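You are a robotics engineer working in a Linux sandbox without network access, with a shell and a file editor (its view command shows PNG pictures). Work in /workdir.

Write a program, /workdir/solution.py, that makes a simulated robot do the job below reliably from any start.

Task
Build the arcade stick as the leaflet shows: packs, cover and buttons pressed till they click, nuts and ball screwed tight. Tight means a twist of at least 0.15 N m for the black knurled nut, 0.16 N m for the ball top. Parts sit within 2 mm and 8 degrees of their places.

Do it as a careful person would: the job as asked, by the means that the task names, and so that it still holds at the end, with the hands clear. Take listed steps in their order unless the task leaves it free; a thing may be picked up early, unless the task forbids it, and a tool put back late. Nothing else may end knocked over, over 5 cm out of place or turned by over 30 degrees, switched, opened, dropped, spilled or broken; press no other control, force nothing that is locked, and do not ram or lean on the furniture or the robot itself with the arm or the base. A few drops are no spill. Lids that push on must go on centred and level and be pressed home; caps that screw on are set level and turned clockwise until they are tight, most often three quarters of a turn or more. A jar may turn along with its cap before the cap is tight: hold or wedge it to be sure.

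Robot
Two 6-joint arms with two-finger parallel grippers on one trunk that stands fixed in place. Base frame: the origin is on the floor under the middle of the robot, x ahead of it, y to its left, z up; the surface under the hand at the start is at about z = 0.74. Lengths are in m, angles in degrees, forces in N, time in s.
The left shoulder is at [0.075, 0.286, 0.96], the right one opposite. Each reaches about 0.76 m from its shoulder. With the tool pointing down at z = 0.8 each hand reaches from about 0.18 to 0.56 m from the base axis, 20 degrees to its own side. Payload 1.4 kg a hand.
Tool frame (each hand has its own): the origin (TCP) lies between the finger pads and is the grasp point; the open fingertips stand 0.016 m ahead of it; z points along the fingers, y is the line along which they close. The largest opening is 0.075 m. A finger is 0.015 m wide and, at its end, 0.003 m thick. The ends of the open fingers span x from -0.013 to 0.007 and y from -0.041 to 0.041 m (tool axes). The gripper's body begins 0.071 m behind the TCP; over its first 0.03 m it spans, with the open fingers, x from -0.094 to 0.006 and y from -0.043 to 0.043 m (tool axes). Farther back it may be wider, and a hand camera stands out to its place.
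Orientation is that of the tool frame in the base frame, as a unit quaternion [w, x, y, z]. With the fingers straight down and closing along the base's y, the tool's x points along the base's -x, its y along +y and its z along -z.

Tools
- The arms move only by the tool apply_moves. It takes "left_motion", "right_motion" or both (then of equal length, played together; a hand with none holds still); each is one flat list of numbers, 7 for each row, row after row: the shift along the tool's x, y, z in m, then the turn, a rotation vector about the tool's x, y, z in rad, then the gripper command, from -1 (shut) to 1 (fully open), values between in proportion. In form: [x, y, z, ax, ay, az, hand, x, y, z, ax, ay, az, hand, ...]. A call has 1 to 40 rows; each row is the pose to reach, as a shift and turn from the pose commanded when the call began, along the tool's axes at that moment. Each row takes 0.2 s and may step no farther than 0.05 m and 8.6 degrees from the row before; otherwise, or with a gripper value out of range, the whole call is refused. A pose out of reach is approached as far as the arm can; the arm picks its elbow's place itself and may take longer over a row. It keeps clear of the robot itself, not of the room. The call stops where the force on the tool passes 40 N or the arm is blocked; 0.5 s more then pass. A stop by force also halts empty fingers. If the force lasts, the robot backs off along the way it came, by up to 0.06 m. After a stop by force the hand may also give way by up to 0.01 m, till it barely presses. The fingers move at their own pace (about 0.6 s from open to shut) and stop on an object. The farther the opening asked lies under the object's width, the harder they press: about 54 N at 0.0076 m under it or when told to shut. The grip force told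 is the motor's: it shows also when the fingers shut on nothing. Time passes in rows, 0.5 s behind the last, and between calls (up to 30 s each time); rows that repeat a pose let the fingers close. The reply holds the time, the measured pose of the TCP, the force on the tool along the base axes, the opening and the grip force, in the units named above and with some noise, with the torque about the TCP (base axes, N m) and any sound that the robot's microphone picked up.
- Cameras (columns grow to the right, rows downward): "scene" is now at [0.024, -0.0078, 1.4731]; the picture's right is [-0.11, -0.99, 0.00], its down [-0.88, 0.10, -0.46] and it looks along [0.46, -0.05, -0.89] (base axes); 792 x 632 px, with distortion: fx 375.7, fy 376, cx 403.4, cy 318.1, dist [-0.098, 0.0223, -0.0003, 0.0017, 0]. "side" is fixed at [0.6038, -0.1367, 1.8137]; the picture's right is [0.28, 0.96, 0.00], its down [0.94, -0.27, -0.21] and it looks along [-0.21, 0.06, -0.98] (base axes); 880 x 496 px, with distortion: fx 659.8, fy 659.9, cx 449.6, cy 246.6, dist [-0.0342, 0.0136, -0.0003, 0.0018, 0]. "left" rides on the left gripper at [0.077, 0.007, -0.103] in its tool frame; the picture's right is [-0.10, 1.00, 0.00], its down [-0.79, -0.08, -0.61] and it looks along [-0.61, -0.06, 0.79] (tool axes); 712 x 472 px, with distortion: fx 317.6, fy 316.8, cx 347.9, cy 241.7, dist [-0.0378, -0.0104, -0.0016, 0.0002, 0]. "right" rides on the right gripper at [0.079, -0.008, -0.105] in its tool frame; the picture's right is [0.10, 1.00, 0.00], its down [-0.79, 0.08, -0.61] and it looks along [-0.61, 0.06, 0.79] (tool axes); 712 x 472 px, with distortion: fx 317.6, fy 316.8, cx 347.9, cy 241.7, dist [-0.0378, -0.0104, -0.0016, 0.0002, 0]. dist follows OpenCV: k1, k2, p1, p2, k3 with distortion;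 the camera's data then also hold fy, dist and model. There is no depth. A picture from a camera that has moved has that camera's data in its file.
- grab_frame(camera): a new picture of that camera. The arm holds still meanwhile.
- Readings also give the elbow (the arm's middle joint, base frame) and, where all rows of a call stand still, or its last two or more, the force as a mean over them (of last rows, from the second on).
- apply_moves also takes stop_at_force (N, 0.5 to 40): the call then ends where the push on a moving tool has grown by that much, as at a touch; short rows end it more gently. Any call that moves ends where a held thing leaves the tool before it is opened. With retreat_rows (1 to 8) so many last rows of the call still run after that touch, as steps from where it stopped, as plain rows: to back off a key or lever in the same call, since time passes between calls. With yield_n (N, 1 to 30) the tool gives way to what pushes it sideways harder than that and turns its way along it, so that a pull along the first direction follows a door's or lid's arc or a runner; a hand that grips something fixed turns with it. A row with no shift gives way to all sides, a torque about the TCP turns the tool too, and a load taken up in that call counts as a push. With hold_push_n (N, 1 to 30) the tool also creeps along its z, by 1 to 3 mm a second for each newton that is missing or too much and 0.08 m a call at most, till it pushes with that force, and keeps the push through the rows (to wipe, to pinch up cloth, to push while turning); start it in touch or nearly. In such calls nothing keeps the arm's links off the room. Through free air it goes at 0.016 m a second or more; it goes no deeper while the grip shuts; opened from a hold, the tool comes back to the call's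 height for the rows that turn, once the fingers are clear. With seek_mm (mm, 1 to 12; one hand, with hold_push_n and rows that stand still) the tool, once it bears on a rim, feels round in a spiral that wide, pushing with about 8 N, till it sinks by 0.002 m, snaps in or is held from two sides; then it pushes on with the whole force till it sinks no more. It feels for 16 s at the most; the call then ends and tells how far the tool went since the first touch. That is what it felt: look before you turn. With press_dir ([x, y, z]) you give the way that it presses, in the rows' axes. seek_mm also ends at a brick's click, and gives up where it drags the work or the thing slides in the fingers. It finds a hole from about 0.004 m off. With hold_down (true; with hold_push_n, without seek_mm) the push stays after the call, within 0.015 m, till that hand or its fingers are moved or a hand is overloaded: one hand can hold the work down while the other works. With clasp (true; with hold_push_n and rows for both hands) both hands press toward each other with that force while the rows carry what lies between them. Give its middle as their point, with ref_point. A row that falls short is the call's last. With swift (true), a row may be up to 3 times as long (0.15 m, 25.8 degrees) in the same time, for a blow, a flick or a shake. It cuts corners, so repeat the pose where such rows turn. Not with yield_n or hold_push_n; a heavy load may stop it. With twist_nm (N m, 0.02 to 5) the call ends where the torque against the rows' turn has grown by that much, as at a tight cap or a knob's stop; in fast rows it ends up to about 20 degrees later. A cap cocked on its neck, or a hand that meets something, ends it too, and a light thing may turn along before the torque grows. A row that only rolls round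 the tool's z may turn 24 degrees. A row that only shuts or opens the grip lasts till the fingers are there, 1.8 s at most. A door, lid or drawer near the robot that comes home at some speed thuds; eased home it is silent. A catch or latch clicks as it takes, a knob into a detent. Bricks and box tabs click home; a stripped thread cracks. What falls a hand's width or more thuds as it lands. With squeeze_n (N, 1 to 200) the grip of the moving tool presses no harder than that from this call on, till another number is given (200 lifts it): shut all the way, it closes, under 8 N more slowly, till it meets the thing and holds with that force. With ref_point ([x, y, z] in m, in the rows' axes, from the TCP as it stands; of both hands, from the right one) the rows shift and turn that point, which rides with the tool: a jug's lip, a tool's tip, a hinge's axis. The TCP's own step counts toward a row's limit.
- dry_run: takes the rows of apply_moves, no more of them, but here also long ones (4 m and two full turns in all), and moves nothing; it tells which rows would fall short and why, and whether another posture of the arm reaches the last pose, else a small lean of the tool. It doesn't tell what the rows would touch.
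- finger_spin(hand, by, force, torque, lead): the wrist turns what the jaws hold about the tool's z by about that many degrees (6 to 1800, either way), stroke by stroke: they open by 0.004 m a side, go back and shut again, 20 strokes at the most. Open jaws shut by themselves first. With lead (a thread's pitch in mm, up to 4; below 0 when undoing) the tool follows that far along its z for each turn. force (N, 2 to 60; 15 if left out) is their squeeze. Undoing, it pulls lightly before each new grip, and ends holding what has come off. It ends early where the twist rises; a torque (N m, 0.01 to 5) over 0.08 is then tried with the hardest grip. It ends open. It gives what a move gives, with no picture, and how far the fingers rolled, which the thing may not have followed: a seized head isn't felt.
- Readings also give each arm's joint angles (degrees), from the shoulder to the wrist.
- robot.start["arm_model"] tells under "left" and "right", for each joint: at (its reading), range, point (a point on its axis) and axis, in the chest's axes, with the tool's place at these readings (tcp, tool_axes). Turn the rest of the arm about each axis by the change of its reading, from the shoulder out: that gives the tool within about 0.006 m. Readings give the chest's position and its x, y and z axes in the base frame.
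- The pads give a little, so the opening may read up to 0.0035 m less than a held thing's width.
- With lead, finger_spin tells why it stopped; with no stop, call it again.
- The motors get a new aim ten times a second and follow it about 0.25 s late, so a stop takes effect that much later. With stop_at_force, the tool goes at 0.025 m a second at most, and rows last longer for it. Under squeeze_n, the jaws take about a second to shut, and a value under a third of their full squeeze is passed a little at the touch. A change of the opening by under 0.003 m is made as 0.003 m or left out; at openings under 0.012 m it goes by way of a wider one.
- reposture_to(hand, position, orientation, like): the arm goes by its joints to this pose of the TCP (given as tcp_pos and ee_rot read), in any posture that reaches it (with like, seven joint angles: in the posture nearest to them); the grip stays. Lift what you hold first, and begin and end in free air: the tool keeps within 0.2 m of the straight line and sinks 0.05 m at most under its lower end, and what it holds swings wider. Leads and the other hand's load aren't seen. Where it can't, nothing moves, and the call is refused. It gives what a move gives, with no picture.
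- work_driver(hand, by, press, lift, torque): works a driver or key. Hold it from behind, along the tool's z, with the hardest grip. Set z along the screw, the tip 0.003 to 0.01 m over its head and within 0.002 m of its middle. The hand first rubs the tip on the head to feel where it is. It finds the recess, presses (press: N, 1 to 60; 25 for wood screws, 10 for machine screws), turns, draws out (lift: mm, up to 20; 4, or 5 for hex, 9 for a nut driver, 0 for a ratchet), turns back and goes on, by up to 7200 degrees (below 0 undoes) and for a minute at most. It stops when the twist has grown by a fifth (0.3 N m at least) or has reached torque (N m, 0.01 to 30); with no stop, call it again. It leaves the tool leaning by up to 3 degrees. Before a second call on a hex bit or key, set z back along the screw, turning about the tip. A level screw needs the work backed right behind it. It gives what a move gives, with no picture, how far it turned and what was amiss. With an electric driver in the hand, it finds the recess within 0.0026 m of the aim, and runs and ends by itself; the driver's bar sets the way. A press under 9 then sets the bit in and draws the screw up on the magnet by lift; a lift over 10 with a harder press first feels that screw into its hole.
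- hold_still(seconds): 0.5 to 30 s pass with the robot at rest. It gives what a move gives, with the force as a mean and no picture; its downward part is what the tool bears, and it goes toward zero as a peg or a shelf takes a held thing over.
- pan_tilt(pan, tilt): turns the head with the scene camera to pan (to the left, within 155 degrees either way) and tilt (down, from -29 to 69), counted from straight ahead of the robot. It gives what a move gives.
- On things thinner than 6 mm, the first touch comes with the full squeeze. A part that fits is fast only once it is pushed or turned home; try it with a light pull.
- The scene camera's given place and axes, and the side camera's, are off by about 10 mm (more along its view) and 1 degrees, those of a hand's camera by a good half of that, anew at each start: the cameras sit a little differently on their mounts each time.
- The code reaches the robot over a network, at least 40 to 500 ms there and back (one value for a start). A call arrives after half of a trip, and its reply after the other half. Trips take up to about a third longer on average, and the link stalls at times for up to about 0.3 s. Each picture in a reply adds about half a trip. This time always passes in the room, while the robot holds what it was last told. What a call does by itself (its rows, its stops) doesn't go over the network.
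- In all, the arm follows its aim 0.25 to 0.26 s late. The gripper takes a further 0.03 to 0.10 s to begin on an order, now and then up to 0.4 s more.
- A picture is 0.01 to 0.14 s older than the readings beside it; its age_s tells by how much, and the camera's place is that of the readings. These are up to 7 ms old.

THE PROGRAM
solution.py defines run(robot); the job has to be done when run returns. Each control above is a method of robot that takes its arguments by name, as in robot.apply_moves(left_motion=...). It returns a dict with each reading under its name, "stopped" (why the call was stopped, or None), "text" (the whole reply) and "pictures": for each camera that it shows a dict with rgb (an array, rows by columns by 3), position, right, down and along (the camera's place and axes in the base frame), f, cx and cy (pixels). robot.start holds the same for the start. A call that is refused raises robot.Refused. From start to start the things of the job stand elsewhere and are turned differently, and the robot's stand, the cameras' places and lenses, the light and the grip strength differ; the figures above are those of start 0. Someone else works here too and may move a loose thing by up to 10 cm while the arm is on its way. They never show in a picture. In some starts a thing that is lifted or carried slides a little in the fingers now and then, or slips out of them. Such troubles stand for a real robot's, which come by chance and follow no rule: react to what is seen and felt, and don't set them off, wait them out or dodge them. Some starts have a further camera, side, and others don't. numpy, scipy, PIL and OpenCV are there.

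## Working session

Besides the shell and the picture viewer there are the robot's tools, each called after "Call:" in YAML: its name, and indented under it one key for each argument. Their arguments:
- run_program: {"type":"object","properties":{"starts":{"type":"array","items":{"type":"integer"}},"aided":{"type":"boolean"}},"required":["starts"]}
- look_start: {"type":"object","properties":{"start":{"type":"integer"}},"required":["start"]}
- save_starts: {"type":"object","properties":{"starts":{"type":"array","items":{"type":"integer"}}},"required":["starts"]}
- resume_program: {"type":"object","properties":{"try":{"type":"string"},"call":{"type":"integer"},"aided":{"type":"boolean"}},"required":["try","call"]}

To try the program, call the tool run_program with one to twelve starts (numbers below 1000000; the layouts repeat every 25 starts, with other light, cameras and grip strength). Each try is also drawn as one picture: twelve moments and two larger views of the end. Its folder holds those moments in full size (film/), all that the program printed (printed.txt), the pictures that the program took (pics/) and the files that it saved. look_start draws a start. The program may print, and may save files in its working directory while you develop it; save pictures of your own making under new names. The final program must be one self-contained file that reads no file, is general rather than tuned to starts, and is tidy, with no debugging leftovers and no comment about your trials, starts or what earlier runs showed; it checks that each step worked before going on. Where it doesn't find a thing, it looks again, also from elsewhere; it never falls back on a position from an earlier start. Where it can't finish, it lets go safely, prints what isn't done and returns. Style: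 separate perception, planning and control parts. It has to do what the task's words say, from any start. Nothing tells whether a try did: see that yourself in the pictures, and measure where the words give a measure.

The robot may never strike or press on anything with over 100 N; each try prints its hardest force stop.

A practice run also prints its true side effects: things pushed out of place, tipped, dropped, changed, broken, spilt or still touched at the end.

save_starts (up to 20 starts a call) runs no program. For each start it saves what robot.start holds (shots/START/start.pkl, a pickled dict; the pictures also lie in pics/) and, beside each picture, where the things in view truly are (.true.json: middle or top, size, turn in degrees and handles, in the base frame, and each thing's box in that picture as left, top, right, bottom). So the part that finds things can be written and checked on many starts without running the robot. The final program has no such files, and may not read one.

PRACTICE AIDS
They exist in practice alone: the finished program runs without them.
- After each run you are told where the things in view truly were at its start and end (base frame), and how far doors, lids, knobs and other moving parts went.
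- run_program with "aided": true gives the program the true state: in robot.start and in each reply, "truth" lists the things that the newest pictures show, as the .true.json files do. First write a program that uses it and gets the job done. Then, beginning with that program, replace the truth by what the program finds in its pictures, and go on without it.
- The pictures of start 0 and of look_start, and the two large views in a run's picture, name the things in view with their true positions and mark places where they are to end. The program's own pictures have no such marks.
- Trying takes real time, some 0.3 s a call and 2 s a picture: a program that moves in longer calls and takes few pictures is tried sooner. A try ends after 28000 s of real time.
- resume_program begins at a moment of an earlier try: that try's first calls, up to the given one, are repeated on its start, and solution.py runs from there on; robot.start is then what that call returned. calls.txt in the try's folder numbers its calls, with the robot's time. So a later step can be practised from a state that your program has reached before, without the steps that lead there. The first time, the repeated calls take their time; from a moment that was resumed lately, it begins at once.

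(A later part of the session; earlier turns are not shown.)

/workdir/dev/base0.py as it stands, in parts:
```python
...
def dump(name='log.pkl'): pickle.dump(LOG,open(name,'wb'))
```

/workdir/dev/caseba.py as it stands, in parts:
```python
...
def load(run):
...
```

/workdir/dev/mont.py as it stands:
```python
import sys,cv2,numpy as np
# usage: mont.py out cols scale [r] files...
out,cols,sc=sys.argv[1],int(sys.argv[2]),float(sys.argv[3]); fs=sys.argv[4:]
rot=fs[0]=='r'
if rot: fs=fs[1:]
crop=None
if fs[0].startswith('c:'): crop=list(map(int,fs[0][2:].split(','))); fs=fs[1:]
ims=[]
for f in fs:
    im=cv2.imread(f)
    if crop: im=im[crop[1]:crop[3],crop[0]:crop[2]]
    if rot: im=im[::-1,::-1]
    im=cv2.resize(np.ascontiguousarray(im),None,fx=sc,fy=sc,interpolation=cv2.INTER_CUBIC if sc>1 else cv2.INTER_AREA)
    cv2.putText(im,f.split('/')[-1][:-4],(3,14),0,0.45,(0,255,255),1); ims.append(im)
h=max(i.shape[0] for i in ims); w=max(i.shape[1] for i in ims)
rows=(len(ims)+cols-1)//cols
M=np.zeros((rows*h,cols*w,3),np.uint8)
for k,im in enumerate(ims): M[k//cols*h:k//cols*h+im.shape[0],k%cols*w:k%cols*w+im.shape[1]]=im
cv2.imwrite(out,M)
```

View /workdir/shots/0/pics/000_side.png

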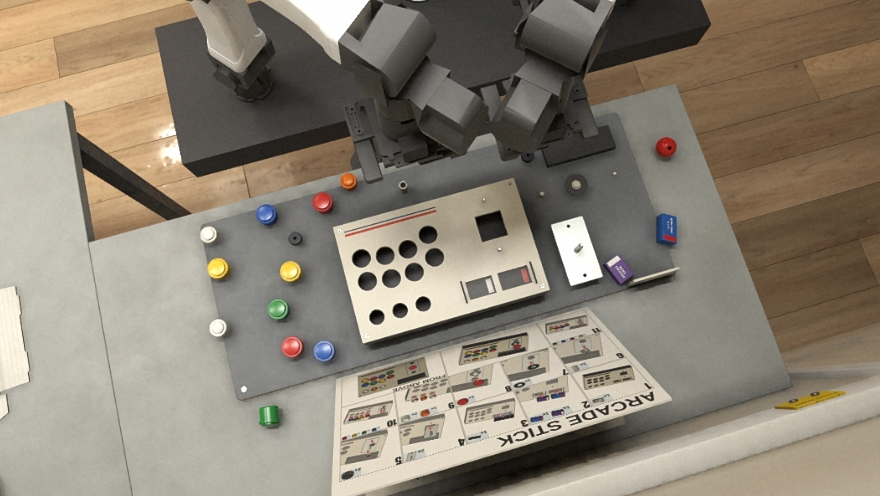

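```bash
cd /workdir && python3 dev/mont.py v/a.png 3 1.6 r c:190,20,530,240 v/r4/00lhole.png v/r4/02lhole.png v/r4/04bays.png v/r4/05lever.png v/r4/06lever.png v/r4/07lever.png v/r4/09enc.png v/r4/11batt.png v/r4/12batt.png v/r4/19cover.png v/r4/20cover.png v/r4/21cover.png; python3 dev/mont.py v/b.png 4 2.4 r c:270,60,440,220 v/r4/13ball.png v/r4/14ball.png v/r4/15ball.png v/r4/17washer.png v/r4/18washer.png v/r4/22nut.png v/r4/23nut.png v/r4/33sleeve.png v/r4/34sleeve.png v/r4/35btn.png v/r4/36btn.png v/r4/37btn.png v/r4/38btn.png v/r4/39lying.png v/r4/40lying.png v/r4/16ball.png
```

```text
(no output)
```

View /workdir/v/a.png

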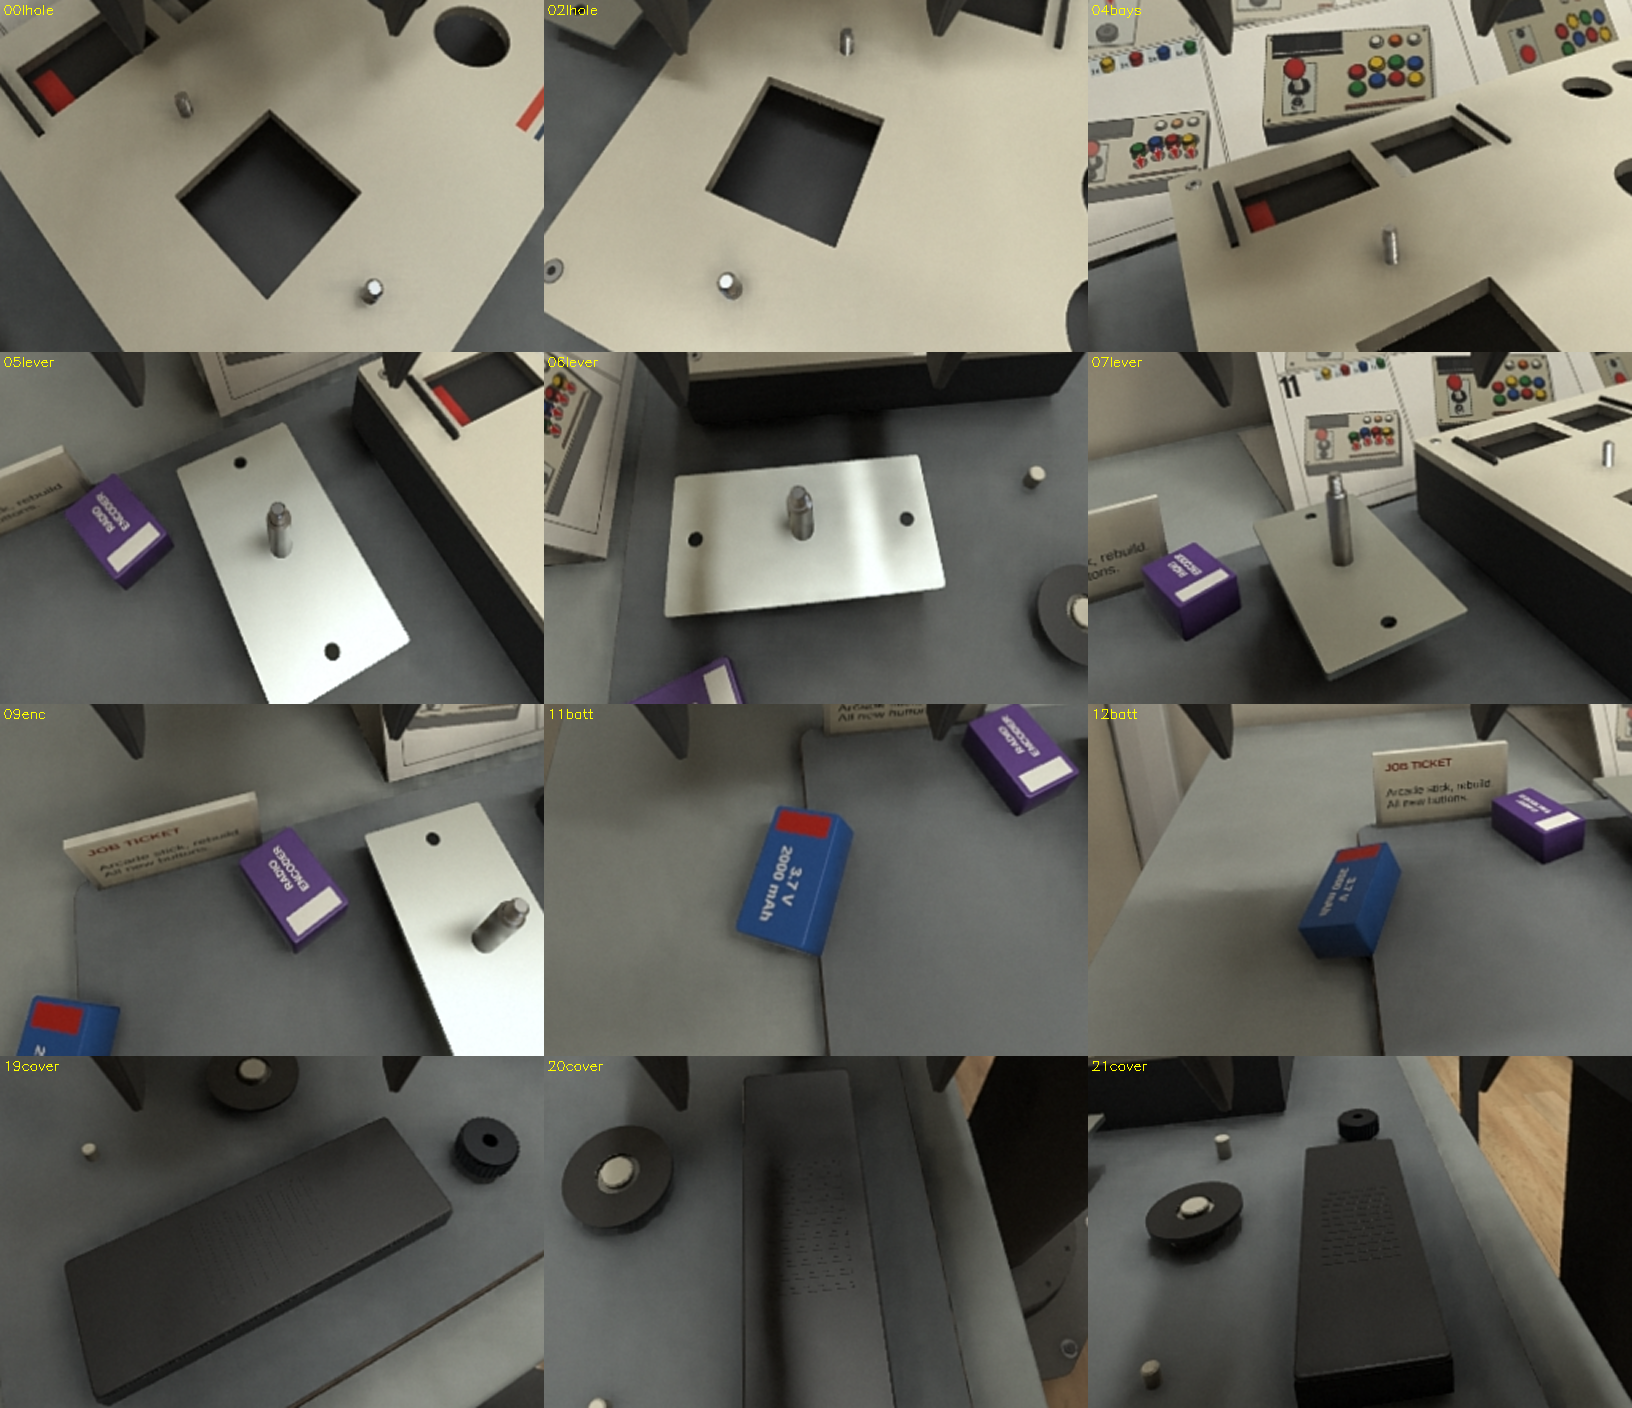

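View /workdir/v/b.png

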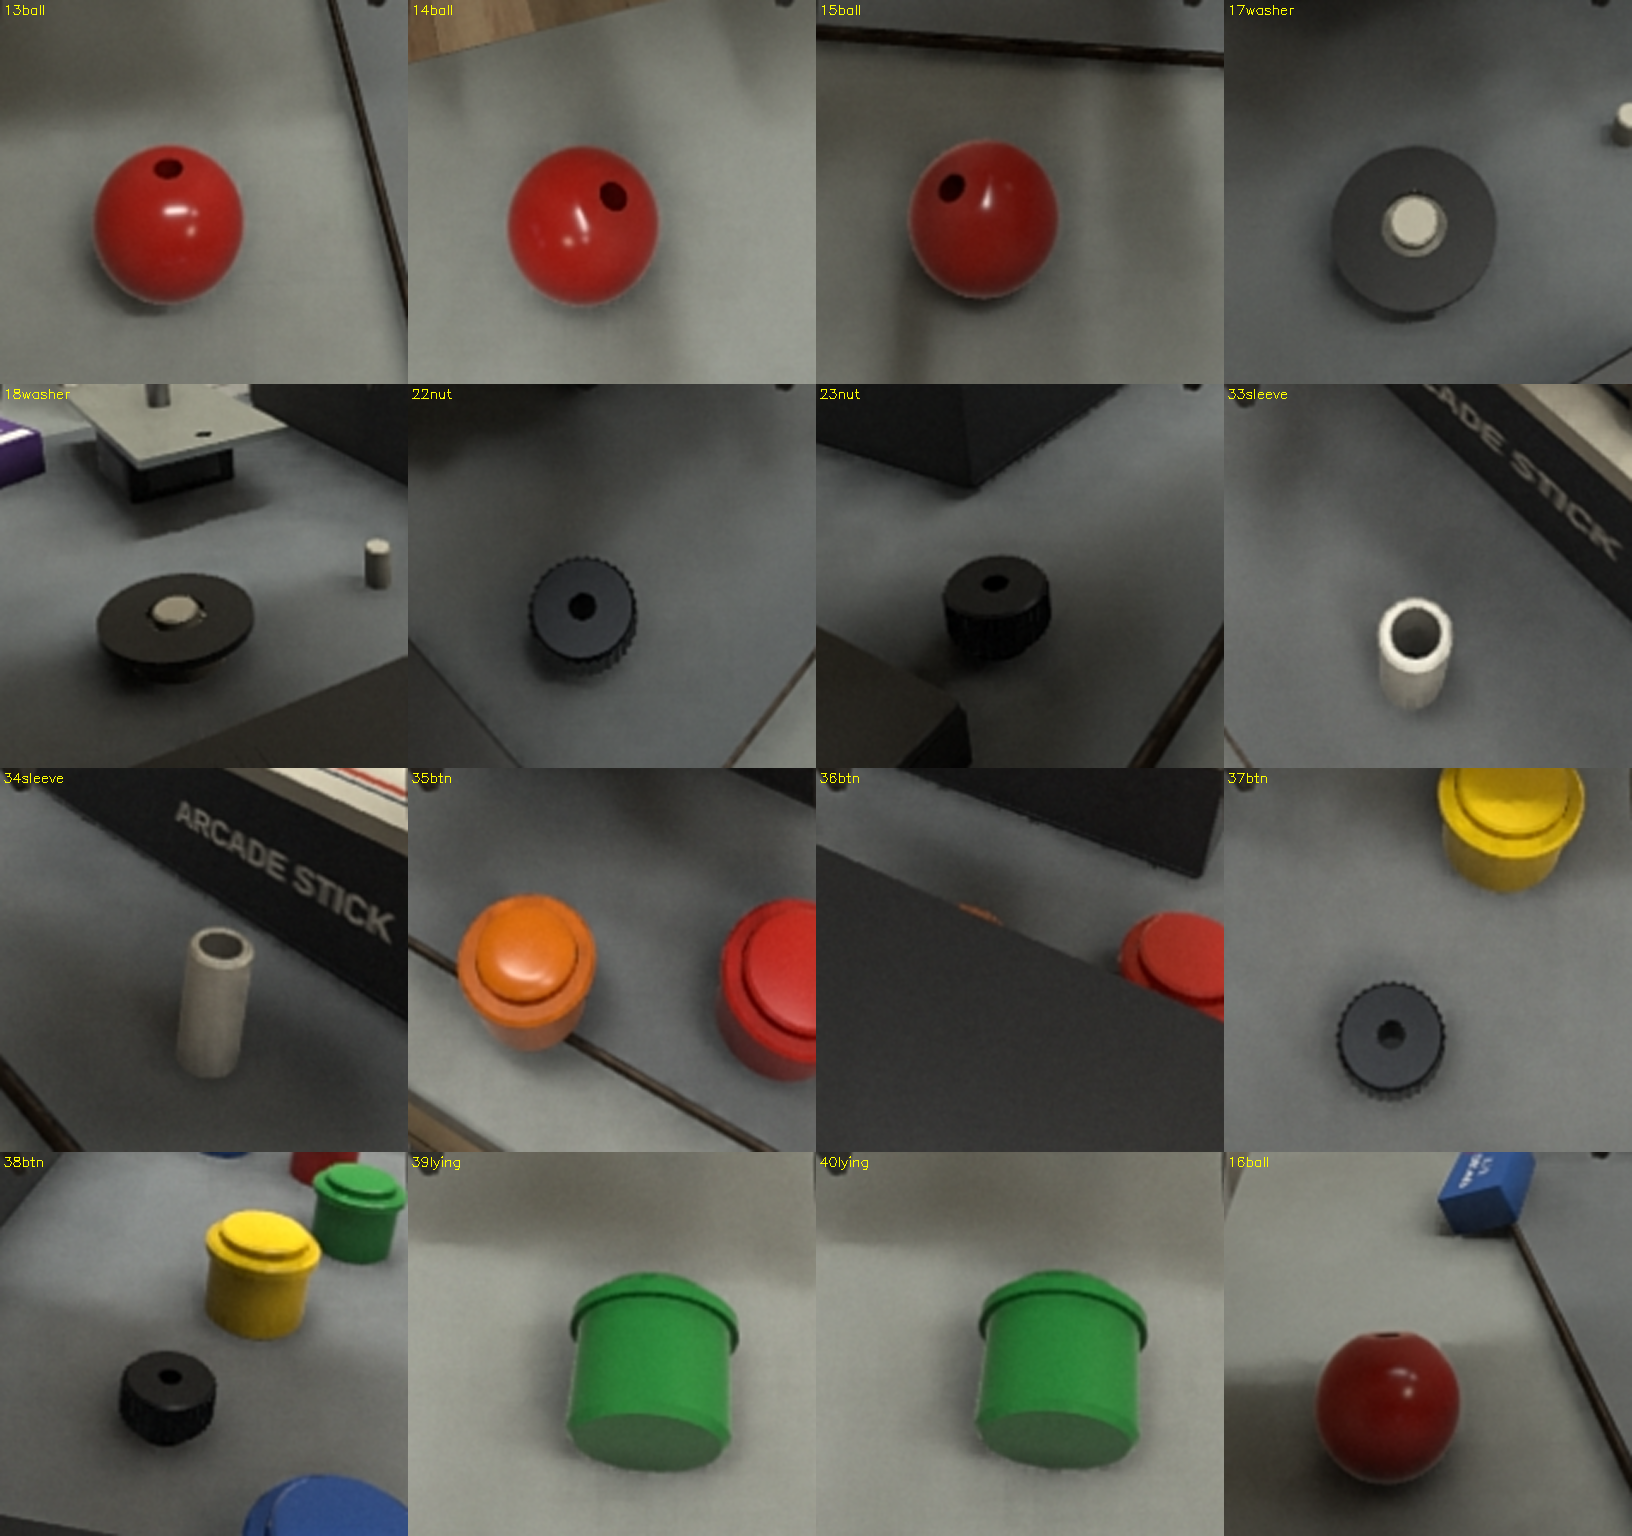

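```bash
cd /workdir && cat > /tmp/tt.py <<'E'
import json,glob,numpy as np,pickle
ALL={}
for s in range(25):
    T=[]
    for f in glob.glob(f'shots/{s}/pics/*.true.json'):
        for t in json.load(open(f))['things']:
            if not any(u['name']==t['name'] and np.allclose(u['centre'],t['centre'],atol=.002) for u in T): T.append(t)
    ALL[s]=T
    w=[t for t in T if 'washer' in t['name']]
    o=np.array(w[0]['centre'][:2])-[.335,.165] if w else np.array([np.nan]*2)
    def sh(n): return n.replace('black knurled ','').replace(' button','').replace('small ','s').replace('large ','L').replace(' unit','').replace('shaft ','').replace(' pack','').replace(' module','').replace('bay ','').replace(' top','')
    out=[]
    for t in T:
        n=sh(t['name']); c=t['centre']
        if n=='dust washer' and t['tilt']==0: continue
        if t['tilt']>3 or n in('lever','ball','nut','cover','sleeve','battery','encoder') or c[0]>.58 or c[1]>o[1]-.1:
            out.append(f"{n}({c[0]*100:.0f},{c[1]*100:.0f}{'' if t['tilt']<3 else ' t%d'%t['tilt']}{' y%d'%t['yaw'] if n in('lever','cover') and t['yaw']!=-90 else ''})")
    print(s,o.round(2),len(T),' '.join(out))
pickle.dump(ALL,open('dev/truth.pkl','wb'))
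E
python3 /tmp/tt.py
```

```text
0 [0. 0.] 16 lever(44,12) sleeve(26,-11) battery(45,28 t20) encoder(49,18) cover(27,19) nut(30,-31) nut(26,10) ball(31,33 t155)
1 [0.  0.2] 16 lever(44,32) sleeve(39,47) battery(49,44) encoder(40,42) cover(24,34 y84) nut(25,16) nut(34,32) ball(25,45)
2 [0.1 0.2] 16 lever(54,33 y-60) sleeve(44,30) battery(56,49 t21) encoder(50,42) cover(34,26 y-98) nut(32,-16 t14) nut(35,-0) ball(47,56 t33) Lred(44,-27 t21) Lgreen(64,-19 t23)
3 [0.1 0. ] 16 lever(55,12) sleeve(45,10) battery(49,29 t15) encoder(50,22) cover(36,26 y-68) nut(36,11) nut(34,-9) ball(33,16) Lyellow(66,-41 t85)
4 [0.1 0. ] 16 lever(55,12) sleeve(54,27) battery(58,23) encoder(48,28) cover(37,19) nut(33,-6) nut(45,11) ball(43,24) Lyellow(66,-44 t85)
5 [0.   0.15] 16 lever(44,28) sleeve(25,21) battery(48,37) encoder(38,42) cover(27,34) nut(24,44 t15) nut(23,2) ball(28,51 t78) Lred(28,-34 t85)
6 [0.  0.1] 16 lever(44,22) sleeve(54,39 t90) battery(48,33) encoder(42,34) cover(27,29) nut(26,-4) nut(28,5) ball(33,34) swhite(51,-40 t85) Lred(43,-40 t85)
7 [0.15 0.05] 16 lever(60,18) sleeve(65,23) battery(48,32) encoder(41,14) cover(42,24) nut(45,-24) nut(57,25) ball(55,42 t33) swhite(46,-44 t85) sorange(65,-24)
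8 [0.15 0.  ] 16 lever(61,17 y-34) sleeve(42,-15) battery(64,26) encoder(56,26) cover(40,22 y73) nut(39,8) nut(49,21) ball(50,26) swhite(58,-42) Lred(66,-39) Lyellow(64,-45)
9 [0.  0.1] 16 lever(44,22) sleeve(26,-5) battery(48,36) encoder(42,29) cover(27,29) nut(23,-10) nut(54,26 t90) ball(38,44 t180) sorange(27,10) swhite(24,0) Lyellow(54,-27 t20)
10 [0.   0.05] 16 lever(48,24 y37) sleeve(38,14) battery(39,34 t12) encoder(39,21) cover(24,25 y-107) nut(23,-7) nut(21,4 t43) ball(37,27) Lred(56,-30 t85)
11 [0.05 0.15] 16 lever(50,28) sleeve(32,21) battery(47,44 t14) encoder(38,44 t25) cover(30,37 y-71) nut(27,12 t47) nut(28,20) ball(69,33)
12 [0.1  0.05] 16 lever(55,18) sleeve(45,34 t90) battery(58,29) encoder(50,27) cover(37,24) nut(32,-12 t50) nut(32,10 t51) ball(43,28) Lyellow(59,-31) Lgreen(35,3) Lblue(41,-44 t85)
13 [0.  0.1] 16 lever(44,22) sleeve(28,-2) battery(46,37) encoder(22,37 t19) cover(26,26 y-87) nut(25,-20) nut(25,-1) ball(50,31) sorange(56,-33 t85) Lyellow(31,-38 t45)
14 [0.15 0.  ] 16 lever(60,12) sleeve(46,9) battery(64,27) encoder(58,25) cover(42,19) nut(42,-11) nut(50,-28) ball(40,8) sorange(60,-42) Lyellow(54,-47 t20) Lblue(69,-42 t21)
15 [0.05 0.1 ] 16 lever(50,22) sleeve(46,28) battery(51,32) encoder(56,39 t17) cover(29,35 y-78) nut(27,5 t15) nut(30,-1) ball(45,44 t155) Lblue(26,-9 t22)
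16 [0.05 0.05] 16 lever(50,18) sleeve(50,25) battery(48,34 t16) encoder(45,27) cover(35,33 t7 y113) nut(32,22) nut(32,15) ball(30,6) Lgreen(51,-42 t21) Lblue(33,-42 t21)
17 [0.05 0.  ] 16 lever(50,12) sleeve(45,20) battery(54,24) encoder(45,26) cover(32,19) nut(30,-22) nut(31,-18) ball(38,24) Lblue(61,-45 t85)
18 [0.  0.2] 16 lever(44,32) sleeve(27,50 t90) battery(45,40) encoder(44,49 t17) cover(27,36 y-82) nut(26,-10) nut(27,26) ball(33,44)
19 [0.1  0.05] 16 lever(55,18) sleeve(36,-13) battery(59,26) encoder(49,29) cover(37,24) nut(32,18 t27) nut(31,26 t43) ball(43,28) Lred(37,-44 t85) Lyellow(58,-30)
20 [0.1  0.15] 16 lever(55,28) sleeve(56,33) battery(56,37) encoder(50,42) cover(35,34 y-75) nut(33,14) nut(36,-9) ball(33,21) swhite(67,-28 t85) sorange(35,6) Lgreen(59,-13)
21 [0.1  0.05] 16 lever(55,18) sleeve(64,21 t90) battery(59,34 t16) encoder(50,31) cover(35,26 y-94) nut(34,-4) nut(45,33) ball(37,13) Lred(66,-30 t85)
22 [0.1  0.05] 16 lever(57,20 y-3) sleeve(32,19) battery(59,31) encoder(49,31) cover(37,24) nut(34,-23) nut(37,-4) ball(43,28) Lyellow(59,-24)
23 [0.  0.2] 16 lever(44,32) sleeve(45,50 t90) battery(48,40) encoder(40,42) cover(27,39) nut(26,17) nut(22,20 t46) ball(24,28) swhite(26,12)
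24 [0.05 0.15] 16 lever(50,28) sleeve(31,12) battery(51,37) encoder(29,22) cover(32,34) nut(31,7) nut(26,17 t90) ball(41,55) swhite(56,-35 t85) Lblue(43,-32 t21)
```

```bash
mkdir -p /workdir/src && cd /workdir && cat > src/a_geometry.py <<'E'
"""Builds the arcade stick that the leaflet shows.

The file has five parts: geometry and models, perception, planning, control, and the job itself.
Lengths are in metres and angles in degrees. A pose is a 4 x 4 matrix; most helpers take stacks of them.
"""
import itertools
from dataclasses import dataclass, field

import cv2
import numpy as np
from scipy.spatial.transform import Rotation

cv2.setNumThreads(1)

# ======================================================================================================================
# Geometry
# ======================================================================================================================

MM = 1e-3
DEG = np.pi / 180
X, Y, Z = np.eye(3)


def norm(v):
    return np.linalg.norm(v, axis=-1)


def unit(v):
    v = np.asarray(v, float)
    return v / np.maximum(norm(v), 1e-12)[..., None]


def dot(a, b):
    return (a * b).sum(-1)


def angle_between(a, b):
    return np.arccos(np.clip(dot(unit(a), unit(b)), -1, 1)) / DEG


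def pose(rotation=np.eye(3), place=(0, 0, 0)):
    rotation, place = np.asarray(rotation, float), np.asarray(place, float)
    result = np.zeros(np.broadcast_shapes(rotation.shape[:-2], place.shape[:-1]) + (4, 4))
    result[..., :3, :3], result[..., :3, 3], result[..., 3, 3] = rotation, place, 1
    return result


def shift(x=0.0, y=0.0, z=0.0):
    return pose(place=np.stack(np.broadcast_arrays(x, y, z), -1))


def rotation_of(vector):
    vector = np.array(vector, float)
    return Rotation.from_rotvec(vector.reshape(-1, 3)).as_matrix().reshape(vector.shape[:-1] + (3, 3))


def turn(axis, degrees):
    return pose(rotation_of(np.asarray(degrees, float)[..., None] * DEG * axis))


def twist(step):
    """The pose of a shift and a rotation vector."""
    step = np.asarray(step, float)
    return pose(rotation_of(step[..., 3:]), step[..., :3])


def untwist(frame):
    vector = Rotation.from_matrix(frame[..., :3, :3].reshape(-1, 3, 3)).as_rotvec()
    return np.concatenate([place_of(frame), vector.reshape(frame.shape[:-2] + (3,))], -1)


def place_of(frame):
    return frame[..., :3, 3]


def axis_of(frame, index=2):
    return frame[..., :3, index]


def inverse(frame):
    rotation = np.swapaxes(frame[..., :3, :3], -1, -2)
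    return pose(rotation, -(rotation @ frame[..., :3, 3:])[..., 0])


def swing(frame, vectors):
    return np.asarray(vectors, float) @ np.swapaxes(frame[..., :3, :3], -1, -2)


def carry(frame, points):
    return swing(frame, points) + (place_of(frame) if frame.ndim == 2 else place_of(frame)[..., None, :])


def moved(frame, offset):
    return pose(place=offset) @ frame


def about(point, rotation):
    return pose(place=point) @ rotation @ pose(place=-np.asarray(point))


def swing_onto(start, end):
    """The shortest turn that takes one direction to another."""
    normal = np.cross(start, end)
    normal = np.where(norm(normal)[..., None] < 1e-9, np.cross(start, [0.48, 0.6, 0.64]), normal)
    return turn(unit(normal), angle_between(start, end))


def between(first, second, shares):
    step = untwist(inverse(first) @ second)
    return first @ twist(np.multiply.outer(shares, step))


def gap(first, second):
    """Distance and angle between two poses."""
    step = untwist(inverse(first) @ second)
    return norm(step[..., :3]), norm(step[..., 3:]) / DEG


def grid(*ranges):
    return np.stack(np.meshgrid(*ranges, indexing="ij"), -1).reshape(-1, len(ranges))


def products(first, second):
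    return (first.reshape(-1, 1, 4, 4) @ second.reshape(1, -1, 4, 4)).reshape(-1, 4, 4)


def circle(count):
    angles = np.arange(count) * 2 * np.pi / count
    return np.stack([np.cos(angles), np.sin(angles)], -1)


E
cat > src/b_arm.py <<'E'
# ======================================================================================================================
# Model of the arms
# ======================================================================================================================

SIDES = {"left": 1.0, "right": -1.0}
JOINT_LIMITS = np.array([[-148, 173], [-88, 118], [2, 175], [-88, 88], [2, 178], [-118, 118]], float)
UPPER_ARM, FOREARM, FOREARM_BEND, WRIST, HAND, FINGER_BEND = 0.264, 0.245, 0.06, 0.074, 0.1663, 0.044
SHOULDER_ARM = 0.02
FULL_OPENING = 0.075
POINTING_DOWN = turn(Y, 180)
LINK_MASSES = np.array([1.2, 1.0, 0.45, 0.35, 0.7])


def shoulder_of(hand):
    return np.array([0.06, 0.3 * SIDES[hand], 0.96])


def tool_pose(place, yaw, pitch=0.0):
    """The fingers point down, leaning away from the hand's camera by `pitch`."""
    return pose(place=place) @ turn(Z, yaw) @ turn(Y, -np.asarray(pitch, float)) @ POINTING_DOWN


def chain(hand, joints):
    """The tool's pose, and a point on each joint's axis and its direction."""
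    side, q = SIDES[hand], np.moveaxis(np.asarray(joints, float), -1, 0)
    links = [(shoulder_of(hand), -side * Z, q[0]), (SHOULDER_ARM * X, Y, q[1]), (UPPER_ARM * Z, Y, q[2] - 90),
             (FOREARM * X + FOREARM_BEND * Z, Y, q[3]), (WRIST * X, side * Z, q[4] - 90), (HAND / 2 * X, -side * X, q[5])]
    frame, points, axes = np.eye(4), [], []
    for offset, axis, angle in links:
        frame = frame @ pose(place=offset) @ turn(axis, angle)
        points.append(place_of(frame))
        axes.append(frame[..., :3, :3] @ axis)
    tool = frame @ shift(HAND / 2) @ turn(Y, 90) @ shift(FINGER_BEND)
    return tool, np.stack(points, -2), np.stack(axes, -2)


def solve_joints(hand, tool):
    """The joint angles that give a pose of the tool; NaN where it is too far away."""
    side, along, across = SIDES[hand], axis_of(tool), axis_of(tool, 0)
    wrist = place_of(tool) - HAND * along - FINGER_BEND * across - shoulder_of(hand)
    heading = np.arctan2(wrist[..., 1], wrist[..., 0])
    outward = np.stack([np.cos(heading), np.sin(heading), 0 * heading], -1)
    sideways = np.cross(Z, outward)
    yaw = np.arcsin(np.clip(dot(along, sideways), -1, 1))
    pitch = np.arctan2(-along[..., 2], dot(along, outward))
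    pitch = np.where(pitch < -np.pi / 2, pitch + 2 * np.pi, pitch)
    out, up = dot(wrist, outward) - SHOULDER_ARM - WRIST * np.cos(pitch), wrist[..., 2] + WRIST * np.sin(pitch)
    forearm = np.hypot(FOREARM, FOREARM_BEND)
    cosine = (out ** 2 + up ** 2 - UPPER_ARM ** 2 - forearm ** 2) / (2 * UPPER_ARM * forearm)
    bend = np.arccos(np.where(abs(cosine) <= 1, cosine, np.nan))
    shoulder = np.arctan2(out, up) - np.arctan2(forearm * np.sin(bend), UPPER_ARM + forearm * np.cos(bend))
    elbow = bend + np.arctan2(FOREARM_BEND, FOREARM)
    unrolled = -np.sin(pitch)[..., None] * outward - np.cos(pitch)[..., None] * Z
    roll = np.arctan2(dot(np.cross(unrolled, across), along), dot(unrolled, across))
    return np.stack([-side * heading, shoulder, elbow, pitch - shoulder - elbow + np.pi / 2,
                     np.pi / 2 + side * yaw, -side * roll], -1) / DEG


def jacobian(hand, joints):
    """Shift and turn of the tool (rows) for a radian of each joint (columns)."""
    tool, points, axes = chain(hand, joints)
    return np.swapaxes(np.concatenate([np.cross(axes, place_of(tool)[..., None, :] - points), axes], -1), -1, -2)


def gravity_torques(hand, joints):
    tool, points, axes = chain(hand, joints)
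    gripper = place_of(tool @ shift(-0.03, 0, -0.095))
    centres = np.stack([points[..., 1:3, :].mean(-2), points[..., 2:4, :].mean(-2), points[..., 4, :],
                        points[..., 5, :], gripper], -2)
    moments = np.cross(centres[..., None, :, :] - points[..., None, :], -9.81 * LINK_MASSES[:, None] * Z)
    borne = np.arange(1, 6) >= np.arange(6)[:, None]
    return (dot(moments, axes[..., None, :]) * borne).sum(-1)


E
cat > /tmp/t2.py <<'E'
exec(open('src/a_geometry.py').read()); exec(open('src/b_arm.py').read())
import pickle,time
np.set_printoptions(precision=3,suppress=True,linewidth=190)
ns={}; exec(open('dev/base0.py').read()+open('dev/kin0.py').read(),ns)
rng=np.random.default_rng(0)
for h in SIDES:
    q=rng.uniform([-40,0,30,-80,20,-110],[80,80,120,80,160,110],(2000,6)); t=time.time(); T=chain(h,q)[0]; t1=time.time(); q2=solve_joints(h,T); print(t1-t,time.time()-t1,np.nanpercentile(abs(q2-q).max(1),[50,90,97]),abs(ns['fk'](h,q[0])[0]-place_of(T[0])).max(),abs(ns['fk'](h,q[0])[1]-T[0,:3,:3]).max())
t=time.time(); [chain(h,q[0]) for i in range(100)]; print((time.time()-t)/100)
E=[];Tq=[];D=[]
for r in pickle.load(open('runs/007_start0/rec.pkl','rb')):
    l=r['last']; h=r['hand']; q=np.delete(l[h+'_joint angles'],2); T=chain(h,q)[0]; w=l[h+'_ee_rot']
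    E.append(np.r_[(place_of(T)-l[h+'_tcp_pos'])/MM,Rotation.from_matrix(T[:3,:3]@ns['quat_R'](w).T).as_rotvec()/DEG])
    if 'push' in r['tag'] and r['tag']!='holdpush' or r['tag']=='step':
        tau=jacobian(h,q).T@np.r_[l[h+'_wrist_force'],l[h+'_ft_torque']]; print(r['tag'],tau.round(2),(q-r['qc']).round(2))
print(np.mean(E,0),np.std(E,0))
E
python3 /tmp/t2.py
```

```text
0.0034639835357666016 0.0008921623229980469 [0. 0. 0.] 2.220446049250313e-16 1.6653345369377348e-16
0.002795696258544922 0.0007445812225341797 [0. 0. 0.] 1.1102230246251565e-16 1.6653345369377348e-16
0.00015974998474121093
step [0.01 0.04 0.6  0.66 0.02 0.01] [-0.23 -0.9   0.8  -0.09  0.    0.27]
step [-0.05  0.61  1.06  0.82  0.02  0.  ] [-0.13 -0.9   0.7  -0.19 -0.1   0.07]
step [ 0.17  0.29  0.41  0.29 -0.08 -0.01] [-0.13 -1.1   1.   -0.49 -0.3  -0.13]
step [ 0.01  0.7   1.85  1.68 -0.01 -0.04] [-0.23 -0.8   0.6  -0.09 -0.4  -0.23]
step [-0.44  0.58  1.1   0.89  0.13 -0.06] [-0.03 -1.    0.8  -0.39 -0.3  -0.33]
step [-0.25  0.65  1.15  0.89  0.09 -0.09] [-0.18 -0.7   0.3  -0.19 -0.6  -0.33]
step [-0.19  0.67  1.05  0.76  0.09 -0.08] [-0.13 -0.9   0.6  -0.29 -0.5  -0.13]
step [-0.01  0.32  0.4   0.25 -0.04  0.  ] [-0.08 -0.6   0.4  -0.09 -0.2   0.07]
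step [ 0.04 -0.51 -0.42 -0.12 -0.03  0.03] [-0.03 -0.3   0.1   0.11  0.   -0.03]
step [-0.3  -0.43 -0.59 -0.4   0.12 -0.02] [ 0.07  0.1  -0.2   0.31  0.3   0.47]
step [ 0.23 -0.57 -0.69 -0.39 -0.1   0.01] [ 0.12  0.4  -0.5   0.61  0.6   0.37]
step [ 0.41 -0.45 -0.63 -0.44 -0.17  0.06] [ 0.27  0.7  -0.4   0.51  0.5   0.17]
step [ 0.    0.06 -0.65 -0.81  0.02  0.01] [ 0.12  0.9  -0.4   0.31  0.5   0.37]
step [ 0.15  0.08 -0.2  -0.3  -0.03  0.05] [ 0.27  1.2  -0.7   0.61  0.8   0.37]
step [ 0.22 -0.37 -0.83 -0.74 -0.05  0.06] [ 0.27  1.5  -1.    0.71  0.5   0.27]
push [-0.01 -0.12  0.13  0.24 -0.03 -0.01] [-0.02 -0.34 -1.14  1.74 -0.04  0.01]
push [-0.53 -1.57 -0.49  0.49  0.15 -0.03] [-0.02 -0.92 -1.93  3.01 -0.04  0.01]
push [-0.4  -4.2  -2.57 -0.15  0.1  -0.04] [ 0.08 -1.74 -2.04  3.84 -0.04  0.01]
push [ 0.09 -5.23 -3.19 -0.17 -0.13  0.05] [ 0.08 -2.5  -2.38  4.83 -0.04  0.01]
push [-0.48 -6.26 -3.68 -0.04  0.15 -0.04] [ 0.08 -3.2  -2.93  5.99 -0.04  0.01]
unpush [-0.18 -5.36 -3.04  0.07  0.02  0.02] [ 0.08 -2.5  -2.38  4.73 -0.04  0.01]
unpush [-0.96 -4.01 -2.35 -0.04  0.29 -0.09] [ 0.08 -1.94 -1.74  3.54 -0.04 -0.09]
unpush [ 0.05 -2.27 -1.06  0.25 -0.05  0.02] [ 0.08 -1.32 -1.03  2.21 -0.04 -0.09]
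unpush [ 0.21 -0.67  0.39  0.85 -0.12  0.03] [-0.02 -0.74 -0.34  1.04 -0.04 -0.09]
unpush [ 0.09  0.75  1.04  0.68 -0.02  0.01] [-0.02 -0.12 -0.06  0.64 -0.04 -0.09]
[-0.002 -0.012 -0.024  0.013 -0.01  -0.001] [0.23  0.265 0.264 0.07  0.062 0.075]
```

```bash
cd /workdir && cat > dev/arm0.py <<'E'
import pickle
np.set_printoptions(precision=2,suppress=True,linewidth=190)
def quaternion_pose(place,w): return pose(Rotation.from_quat(np.roll(w,-1)).as_matrix(),place)
REC=[]
class Arm:
    def __init__(s,robot,hand):
        s.robot,s.hand=robot,hand; s.take(robot.start); s.aim=s.joints.copy(); s.opening=FULL_OPENING
    def take(s,r):
        s.r=r; h=s.hand; q=np.delete(r[h+'_joint angles'],2); T=chain(h,q)[0]; M=quaternion_pose(r[h+'_tcp_pos'],r[h+'_ee_rot'])
        e=np.r_[place_of(M)-place_of(T),untwist(M@inverse(T))[3:]]; w=np.array([1/3e-5]*3+[1/6e-4]*3)
        A=np.vstack([jacobian(h,q)*DEG*w[:,None],np.eye(6)/.03]); s.joints=q+np.linalg.lstsq(A,np.r_[e*w,np.zeros(6)],rcond=None)[0]
    def spread(s,qs):
        out=[]; q0=s.aim
        for q in qs:
            n=1
            while True:
                Q=q0+np.outer(np.arange(n+1)/n,q-q0); T=chain(s.hand,Q)[0]; d,a=gap(T[:-1],T[1:])
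                if d.max()<.048 and a.max()<8.4: break
                n+=1
            out+=list(Q[1:]); q0=q
        return np.array(out)
    def play(s,qs,opening=None,tag='',info=None,**kw):
        if opening is not None: s.opening=opening
        Q=s.spread(qs)
        for k in range(0,len(Q),40):
            q=Q[k:k+40]; rows=np.c_[untwist(inverse(chain(s.hand,s.aim)[0])@chain(s.hand,q)[0]),np.full(len(q),2*s.opening/FULL_OPENING-1)]
            s.take(s.robot.apply_moves(**{s.hand+'_motion':rows.ravel().tolist()},**kw)); s.aim=q[-1]
        REC.append(dict(tag=tag,hand=s.hand,qc=s.aim,q=s.joints,info=info,last={k:v for k,v in s.r.items() if k not in('pictures','truth')}))
E
cat > dev/e5.py <<'E'
B=np.array([.25,1.0,.6,.6,.55,.45]); K=np.array([80,80,80,10,10,10.])
PAT={'a':[2,2,-1.8,-1.8,1.6,1.6,-1.4,-1.4,1.2,1.2,-1,-1,.8,.8,-.6,-.6,0],
     'b':[(-1)**k*a for k,a in enumerate(np.linspace(3,.6,12))]+[0],
     'c':[(-1)**k*a for k,a in enumerate(np.linspace(2.4,.8,8))]+[0],
     'd':[(-1)**k*a for k,a in enumerate(np.linspace(4,1,10))]+[0],
     'e':[(-1)**k*a for k,a in enumerate(np.linspace(3,.6,20))]+[0]}
def run(robot):
    A={h:Arm(robot,h) for h in SIDES}; rng=np.random.default_rng(int(abs(robot.start['left_tcp_pos'][2])*1e4))
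    PARK=np.array([-45,10,90,80,90,-15.]); 
    for h in SIDES: A[h].play([PARK],0.0)
    for h in SIDES:
        a=A[h]; s=SIDES[h]
        for r,pitch in ((.36,0),(.55,25)):
            def at(z): return solve_joints(h,tool_pose(shoulder_of(h)*[1,1,0]+[r*np.cos(.6),-s*r*np.sin(.6),z],-s*34,pitch))
            q0=at(.90); a.play([q0,q0])
            for rep in range(3):
                for name,pat in PAT.items():
                    qt=q0+rng.normal(0,1.2,6); sg=np.array([1,1,-1,1,-1,1]) if rep==0 else np.array([1,1,1,-1,-1,1]) if rep==1 else np.array([1,-1,1,1,1,1])
                    a.play([qt]+[qt+B*sg*k for k in pat],tag='dither',info=(name,rep,r))
                    if name=='b':
                        T=chain(h,qt)[0]; q1=solve_joints(h,moved(T,[0,0,-.012])); d=np.sign(q1-qt)*(abs(q1-qt)>.05)
                        a.play([qt+(q1-qt)*k/4+B*d for k in range(1,5)],tag='descent',info=(q1,rep,r))
                    if name=='e':
                        T=chain(h,qt)[0]; q1=solve_joints(h,moved(T,[0,0,-.012])); d=np.sign(q1-qt)*(abs(q1-qt)>.05)
                        a.play([qt+(q1-qt)*min(k/8,1)+B*d*1.6*(-1)**k for k in range(0,10)]+[q1],tag='ddescent',info=(q1,rep,r))
        a.play([PARK])
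    a=A['right']; h='right'
    for p,yaw,pitch in (([.35,.04,0],50,0),([.41,.04,0],45,25),([.34,-.02,0],0,10)):
        def at(z): return solve_joints(h,tool_pose(np.array(p)+[0,0,z],yaw,pitch))
        if robot.start['left_tcp_pos']!=[0.2639, 0.0729, 0.9839]: break
        a.play([at(.92)]); a.play([at(z) for z in np.linspace(.92,.83,5)]); a.play([at(z) for z in np.linspace(.83,.795,6)],tag='touch'); qc=a.joints.copy()
        for F in (4,8,15,25,35,25,15,8,2):
            q=qc+(jacobian(h,qc).T@[0,0,-F,0,0,0])/K/DEG
            a.play([(q+a.aim)/2,q,q,q,q],tag='press',info=(F,qc))
            if a.r['stopped']: break
        a.play([at(.83),at(.92)])
    pickle.dump(REC,open('rec.pkl','wb'))
E
cat src/a_geometry.py src/b_arm.py dev/arm0.py dev/e5.py > solution.py
```

```text
(no output)
```

Call:
run_program:
  starts: [0,3]

```text
start 0: the program ran to its end; ended at 380 s after 131 calls; force stops 0; side effects: none; picture: runs/008_start0/film.png
truly, at the start (base frame, m): lever unit middle [0.445, 0.125, 0.782], turned -90.0 degrees; shaft sleeve middle [0.262, -0.114, 0.762], turned 94.0 degrees; dust washer middle [0.335, 0.165, 0.758], turned -90.0 degrees; battery pack middle [0.45, 0.285, 0.756], turned 158.0 degrees; encoder module middle [0.491, 0.185, 0.757], turned 19.0 degrees; bay cover middle [0.27, 0.19, 0.755], turned -90.0 degrees; black knurled nut middle [0.296, -0.308, 0.755], turned 8.0 degrees; black knurled nut middle [0.264, 0.102, 0.755], turned -106.0 degrees; ball top middle [0.313, 0.333, 0.757], turned 159.0 degrees; small white button middle [0.407, -0.457, 0.762], turned -88.0 degrees; small orange button middle [0.228, -0.199, 0.762], turned 93.0 degrees; small white button middle [0.254, -0.441, 0.762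], turned 30.0 degrees; large red button middle [0.468, -0.351, 0.762], turned 3.0 degrees; large yellow button middle [0.313, -0.438, 0.762], turned 146.0 degrees; large green button middle [0.404, -0.359, 0.762], turned 173.0 degrees; large blue button middle [0.246, -0.343, 0.762], turned 140.0 degrees
truly, at the end (base frame, m): lever unit middle [0.445, 0.125, 0.782], turned -90.0 degrees; shaft sleeve middle [0.262, -0.114, 0.762], turned 94.0 degrees; dust washer middle [0.335, 0.165, 0.758], turned -90.0 degrees; battery pack middle [0.45, 0.285, 0.756], turned 159.0 degrees; encoder module middle [0.491, 0.185, 0.757], turned 19.0 degrees; bay cover middle [0.27, 0.19, 0.755], turned -90.0 degrees; black knurled nut middle [0.296, -0.308, 0.755], turned 8.0 degrees; black knurled nut middle [0.264, 0.102, 0.755], turned -106.0 degrees; ball top middle [0.313, 0.334, 0.757], turned 156.0 degrees; small white button middle [0.407, -0.457, 0.762], turned -88.0 degrees; small orange button middle [0.228, -0.199, 0.762], turned 93.0 degrees; small white button middle [0.254, -0.441, 0.762], turned 30.0 degrees; large red button middle [0.468, -0.351, 0.762], turned 3.0 degrees; large yellow button middle [0.313, -0.438, 0.762], turned 146.0 degrees; large green button middle [0.404, -0.359, 0.762], turned 173.0 degrees; large blue button middle [0.246, -0.343, 0.762], turned 140.0 degrees

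start 3: the program ran to its end; ended at 317 s after 92 calls; force stops 0; side effects: none; picture: runs/008_start3/film.png
truly, at the start (base frame, m): lever unit middle [0.545, 0.125, 0.782], turned -90.0 degrees; shaft sleeve middle [0.454, 0.1, 0.762], turned 141.0 degrees; dust washer middle [0.435, 0.165, 0.758], turned -90.0 degrees; battery pack middle [0.493, 0.288, 0.755], turned -72.0 degrees; encoder module middle [0.497, 0.22, 0.757], turned -90.0 degrees; bay cover middle [0.357, 0.261, 0.755], turned -68.0 degrees; black knurled nut middle [0.359, 0.108, 0.755], turned 127.0 degrees; black knurled nut middle [0.335, -0.092, 0.755], turned -118.0 degrees; ball top middle [0.331, 0.158, 0.765], turned 105.0 degrees; small white button middle [0.381, -0.418, 0.762], turned -110.0 degrees; small orange button middle [0.427, -0.321, 0.762], turned 161.0 degrees; small white button middle [0.375, -0.194, 0.762], turned 8.0 degrees; large red button middle [0.448, -0.432, 0.762], turned 121.0 degrees; large yellow button middle [0.662, -0.407, 0.756], turned 92.0 degrees; large green button middle [0.488, -0.314, 0.762], turned -85.0 degrees; large blue button middle [0.508, -0.412, 0.762], turned -10.0 degrees
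truly, at the end (base frame, m): lever unit middle [0.545, 0.125, 0.782], turned -90.0 degrees; shaft sleeve middle [0.454, 0.1, 0.762], turned 141.0 degrees; dust washer middle [0.435, 0.165, 0.758], turned -90.0 degrees; battery pack middle [0.493, 0.288, 0.755], turned -72.0 degrees; encoder module middle [0.497, 0.22, 0.757], turned -90.0 degrees; bay cover middle [0.357, 0.261, 0.755], turned -68.0 degrees; black knurled nut middle [0.359, 0.108, 0.755], turned 127.0 degrees; black knurled nut middle [0.335, -0.092, 0.755], turned -118.0 degrees; ball top middle [0.331, 0.158, 0.765], turned 105.0 degrees; small white button middle [0.381, -0.418, 0.762], turned -110.0 degrees; small orange button middle [0.427, -0.321, 0.762], turned 161.0 degrees; small white button middle [0.375, -0.194, 0.762], turned 8.0 degrees; large red button middle [0.448, -0.432, 0.762], turned 121.0 degrees; large yellow button middle [0.662, -0.407, 0.756], turned 92.0 degrees; large green button middle [0.488, -0.314, 0.762], turned -85.0 degrees; large blue button middle [0.508, -0.412, 0.762], turned -10.0 degrees
```

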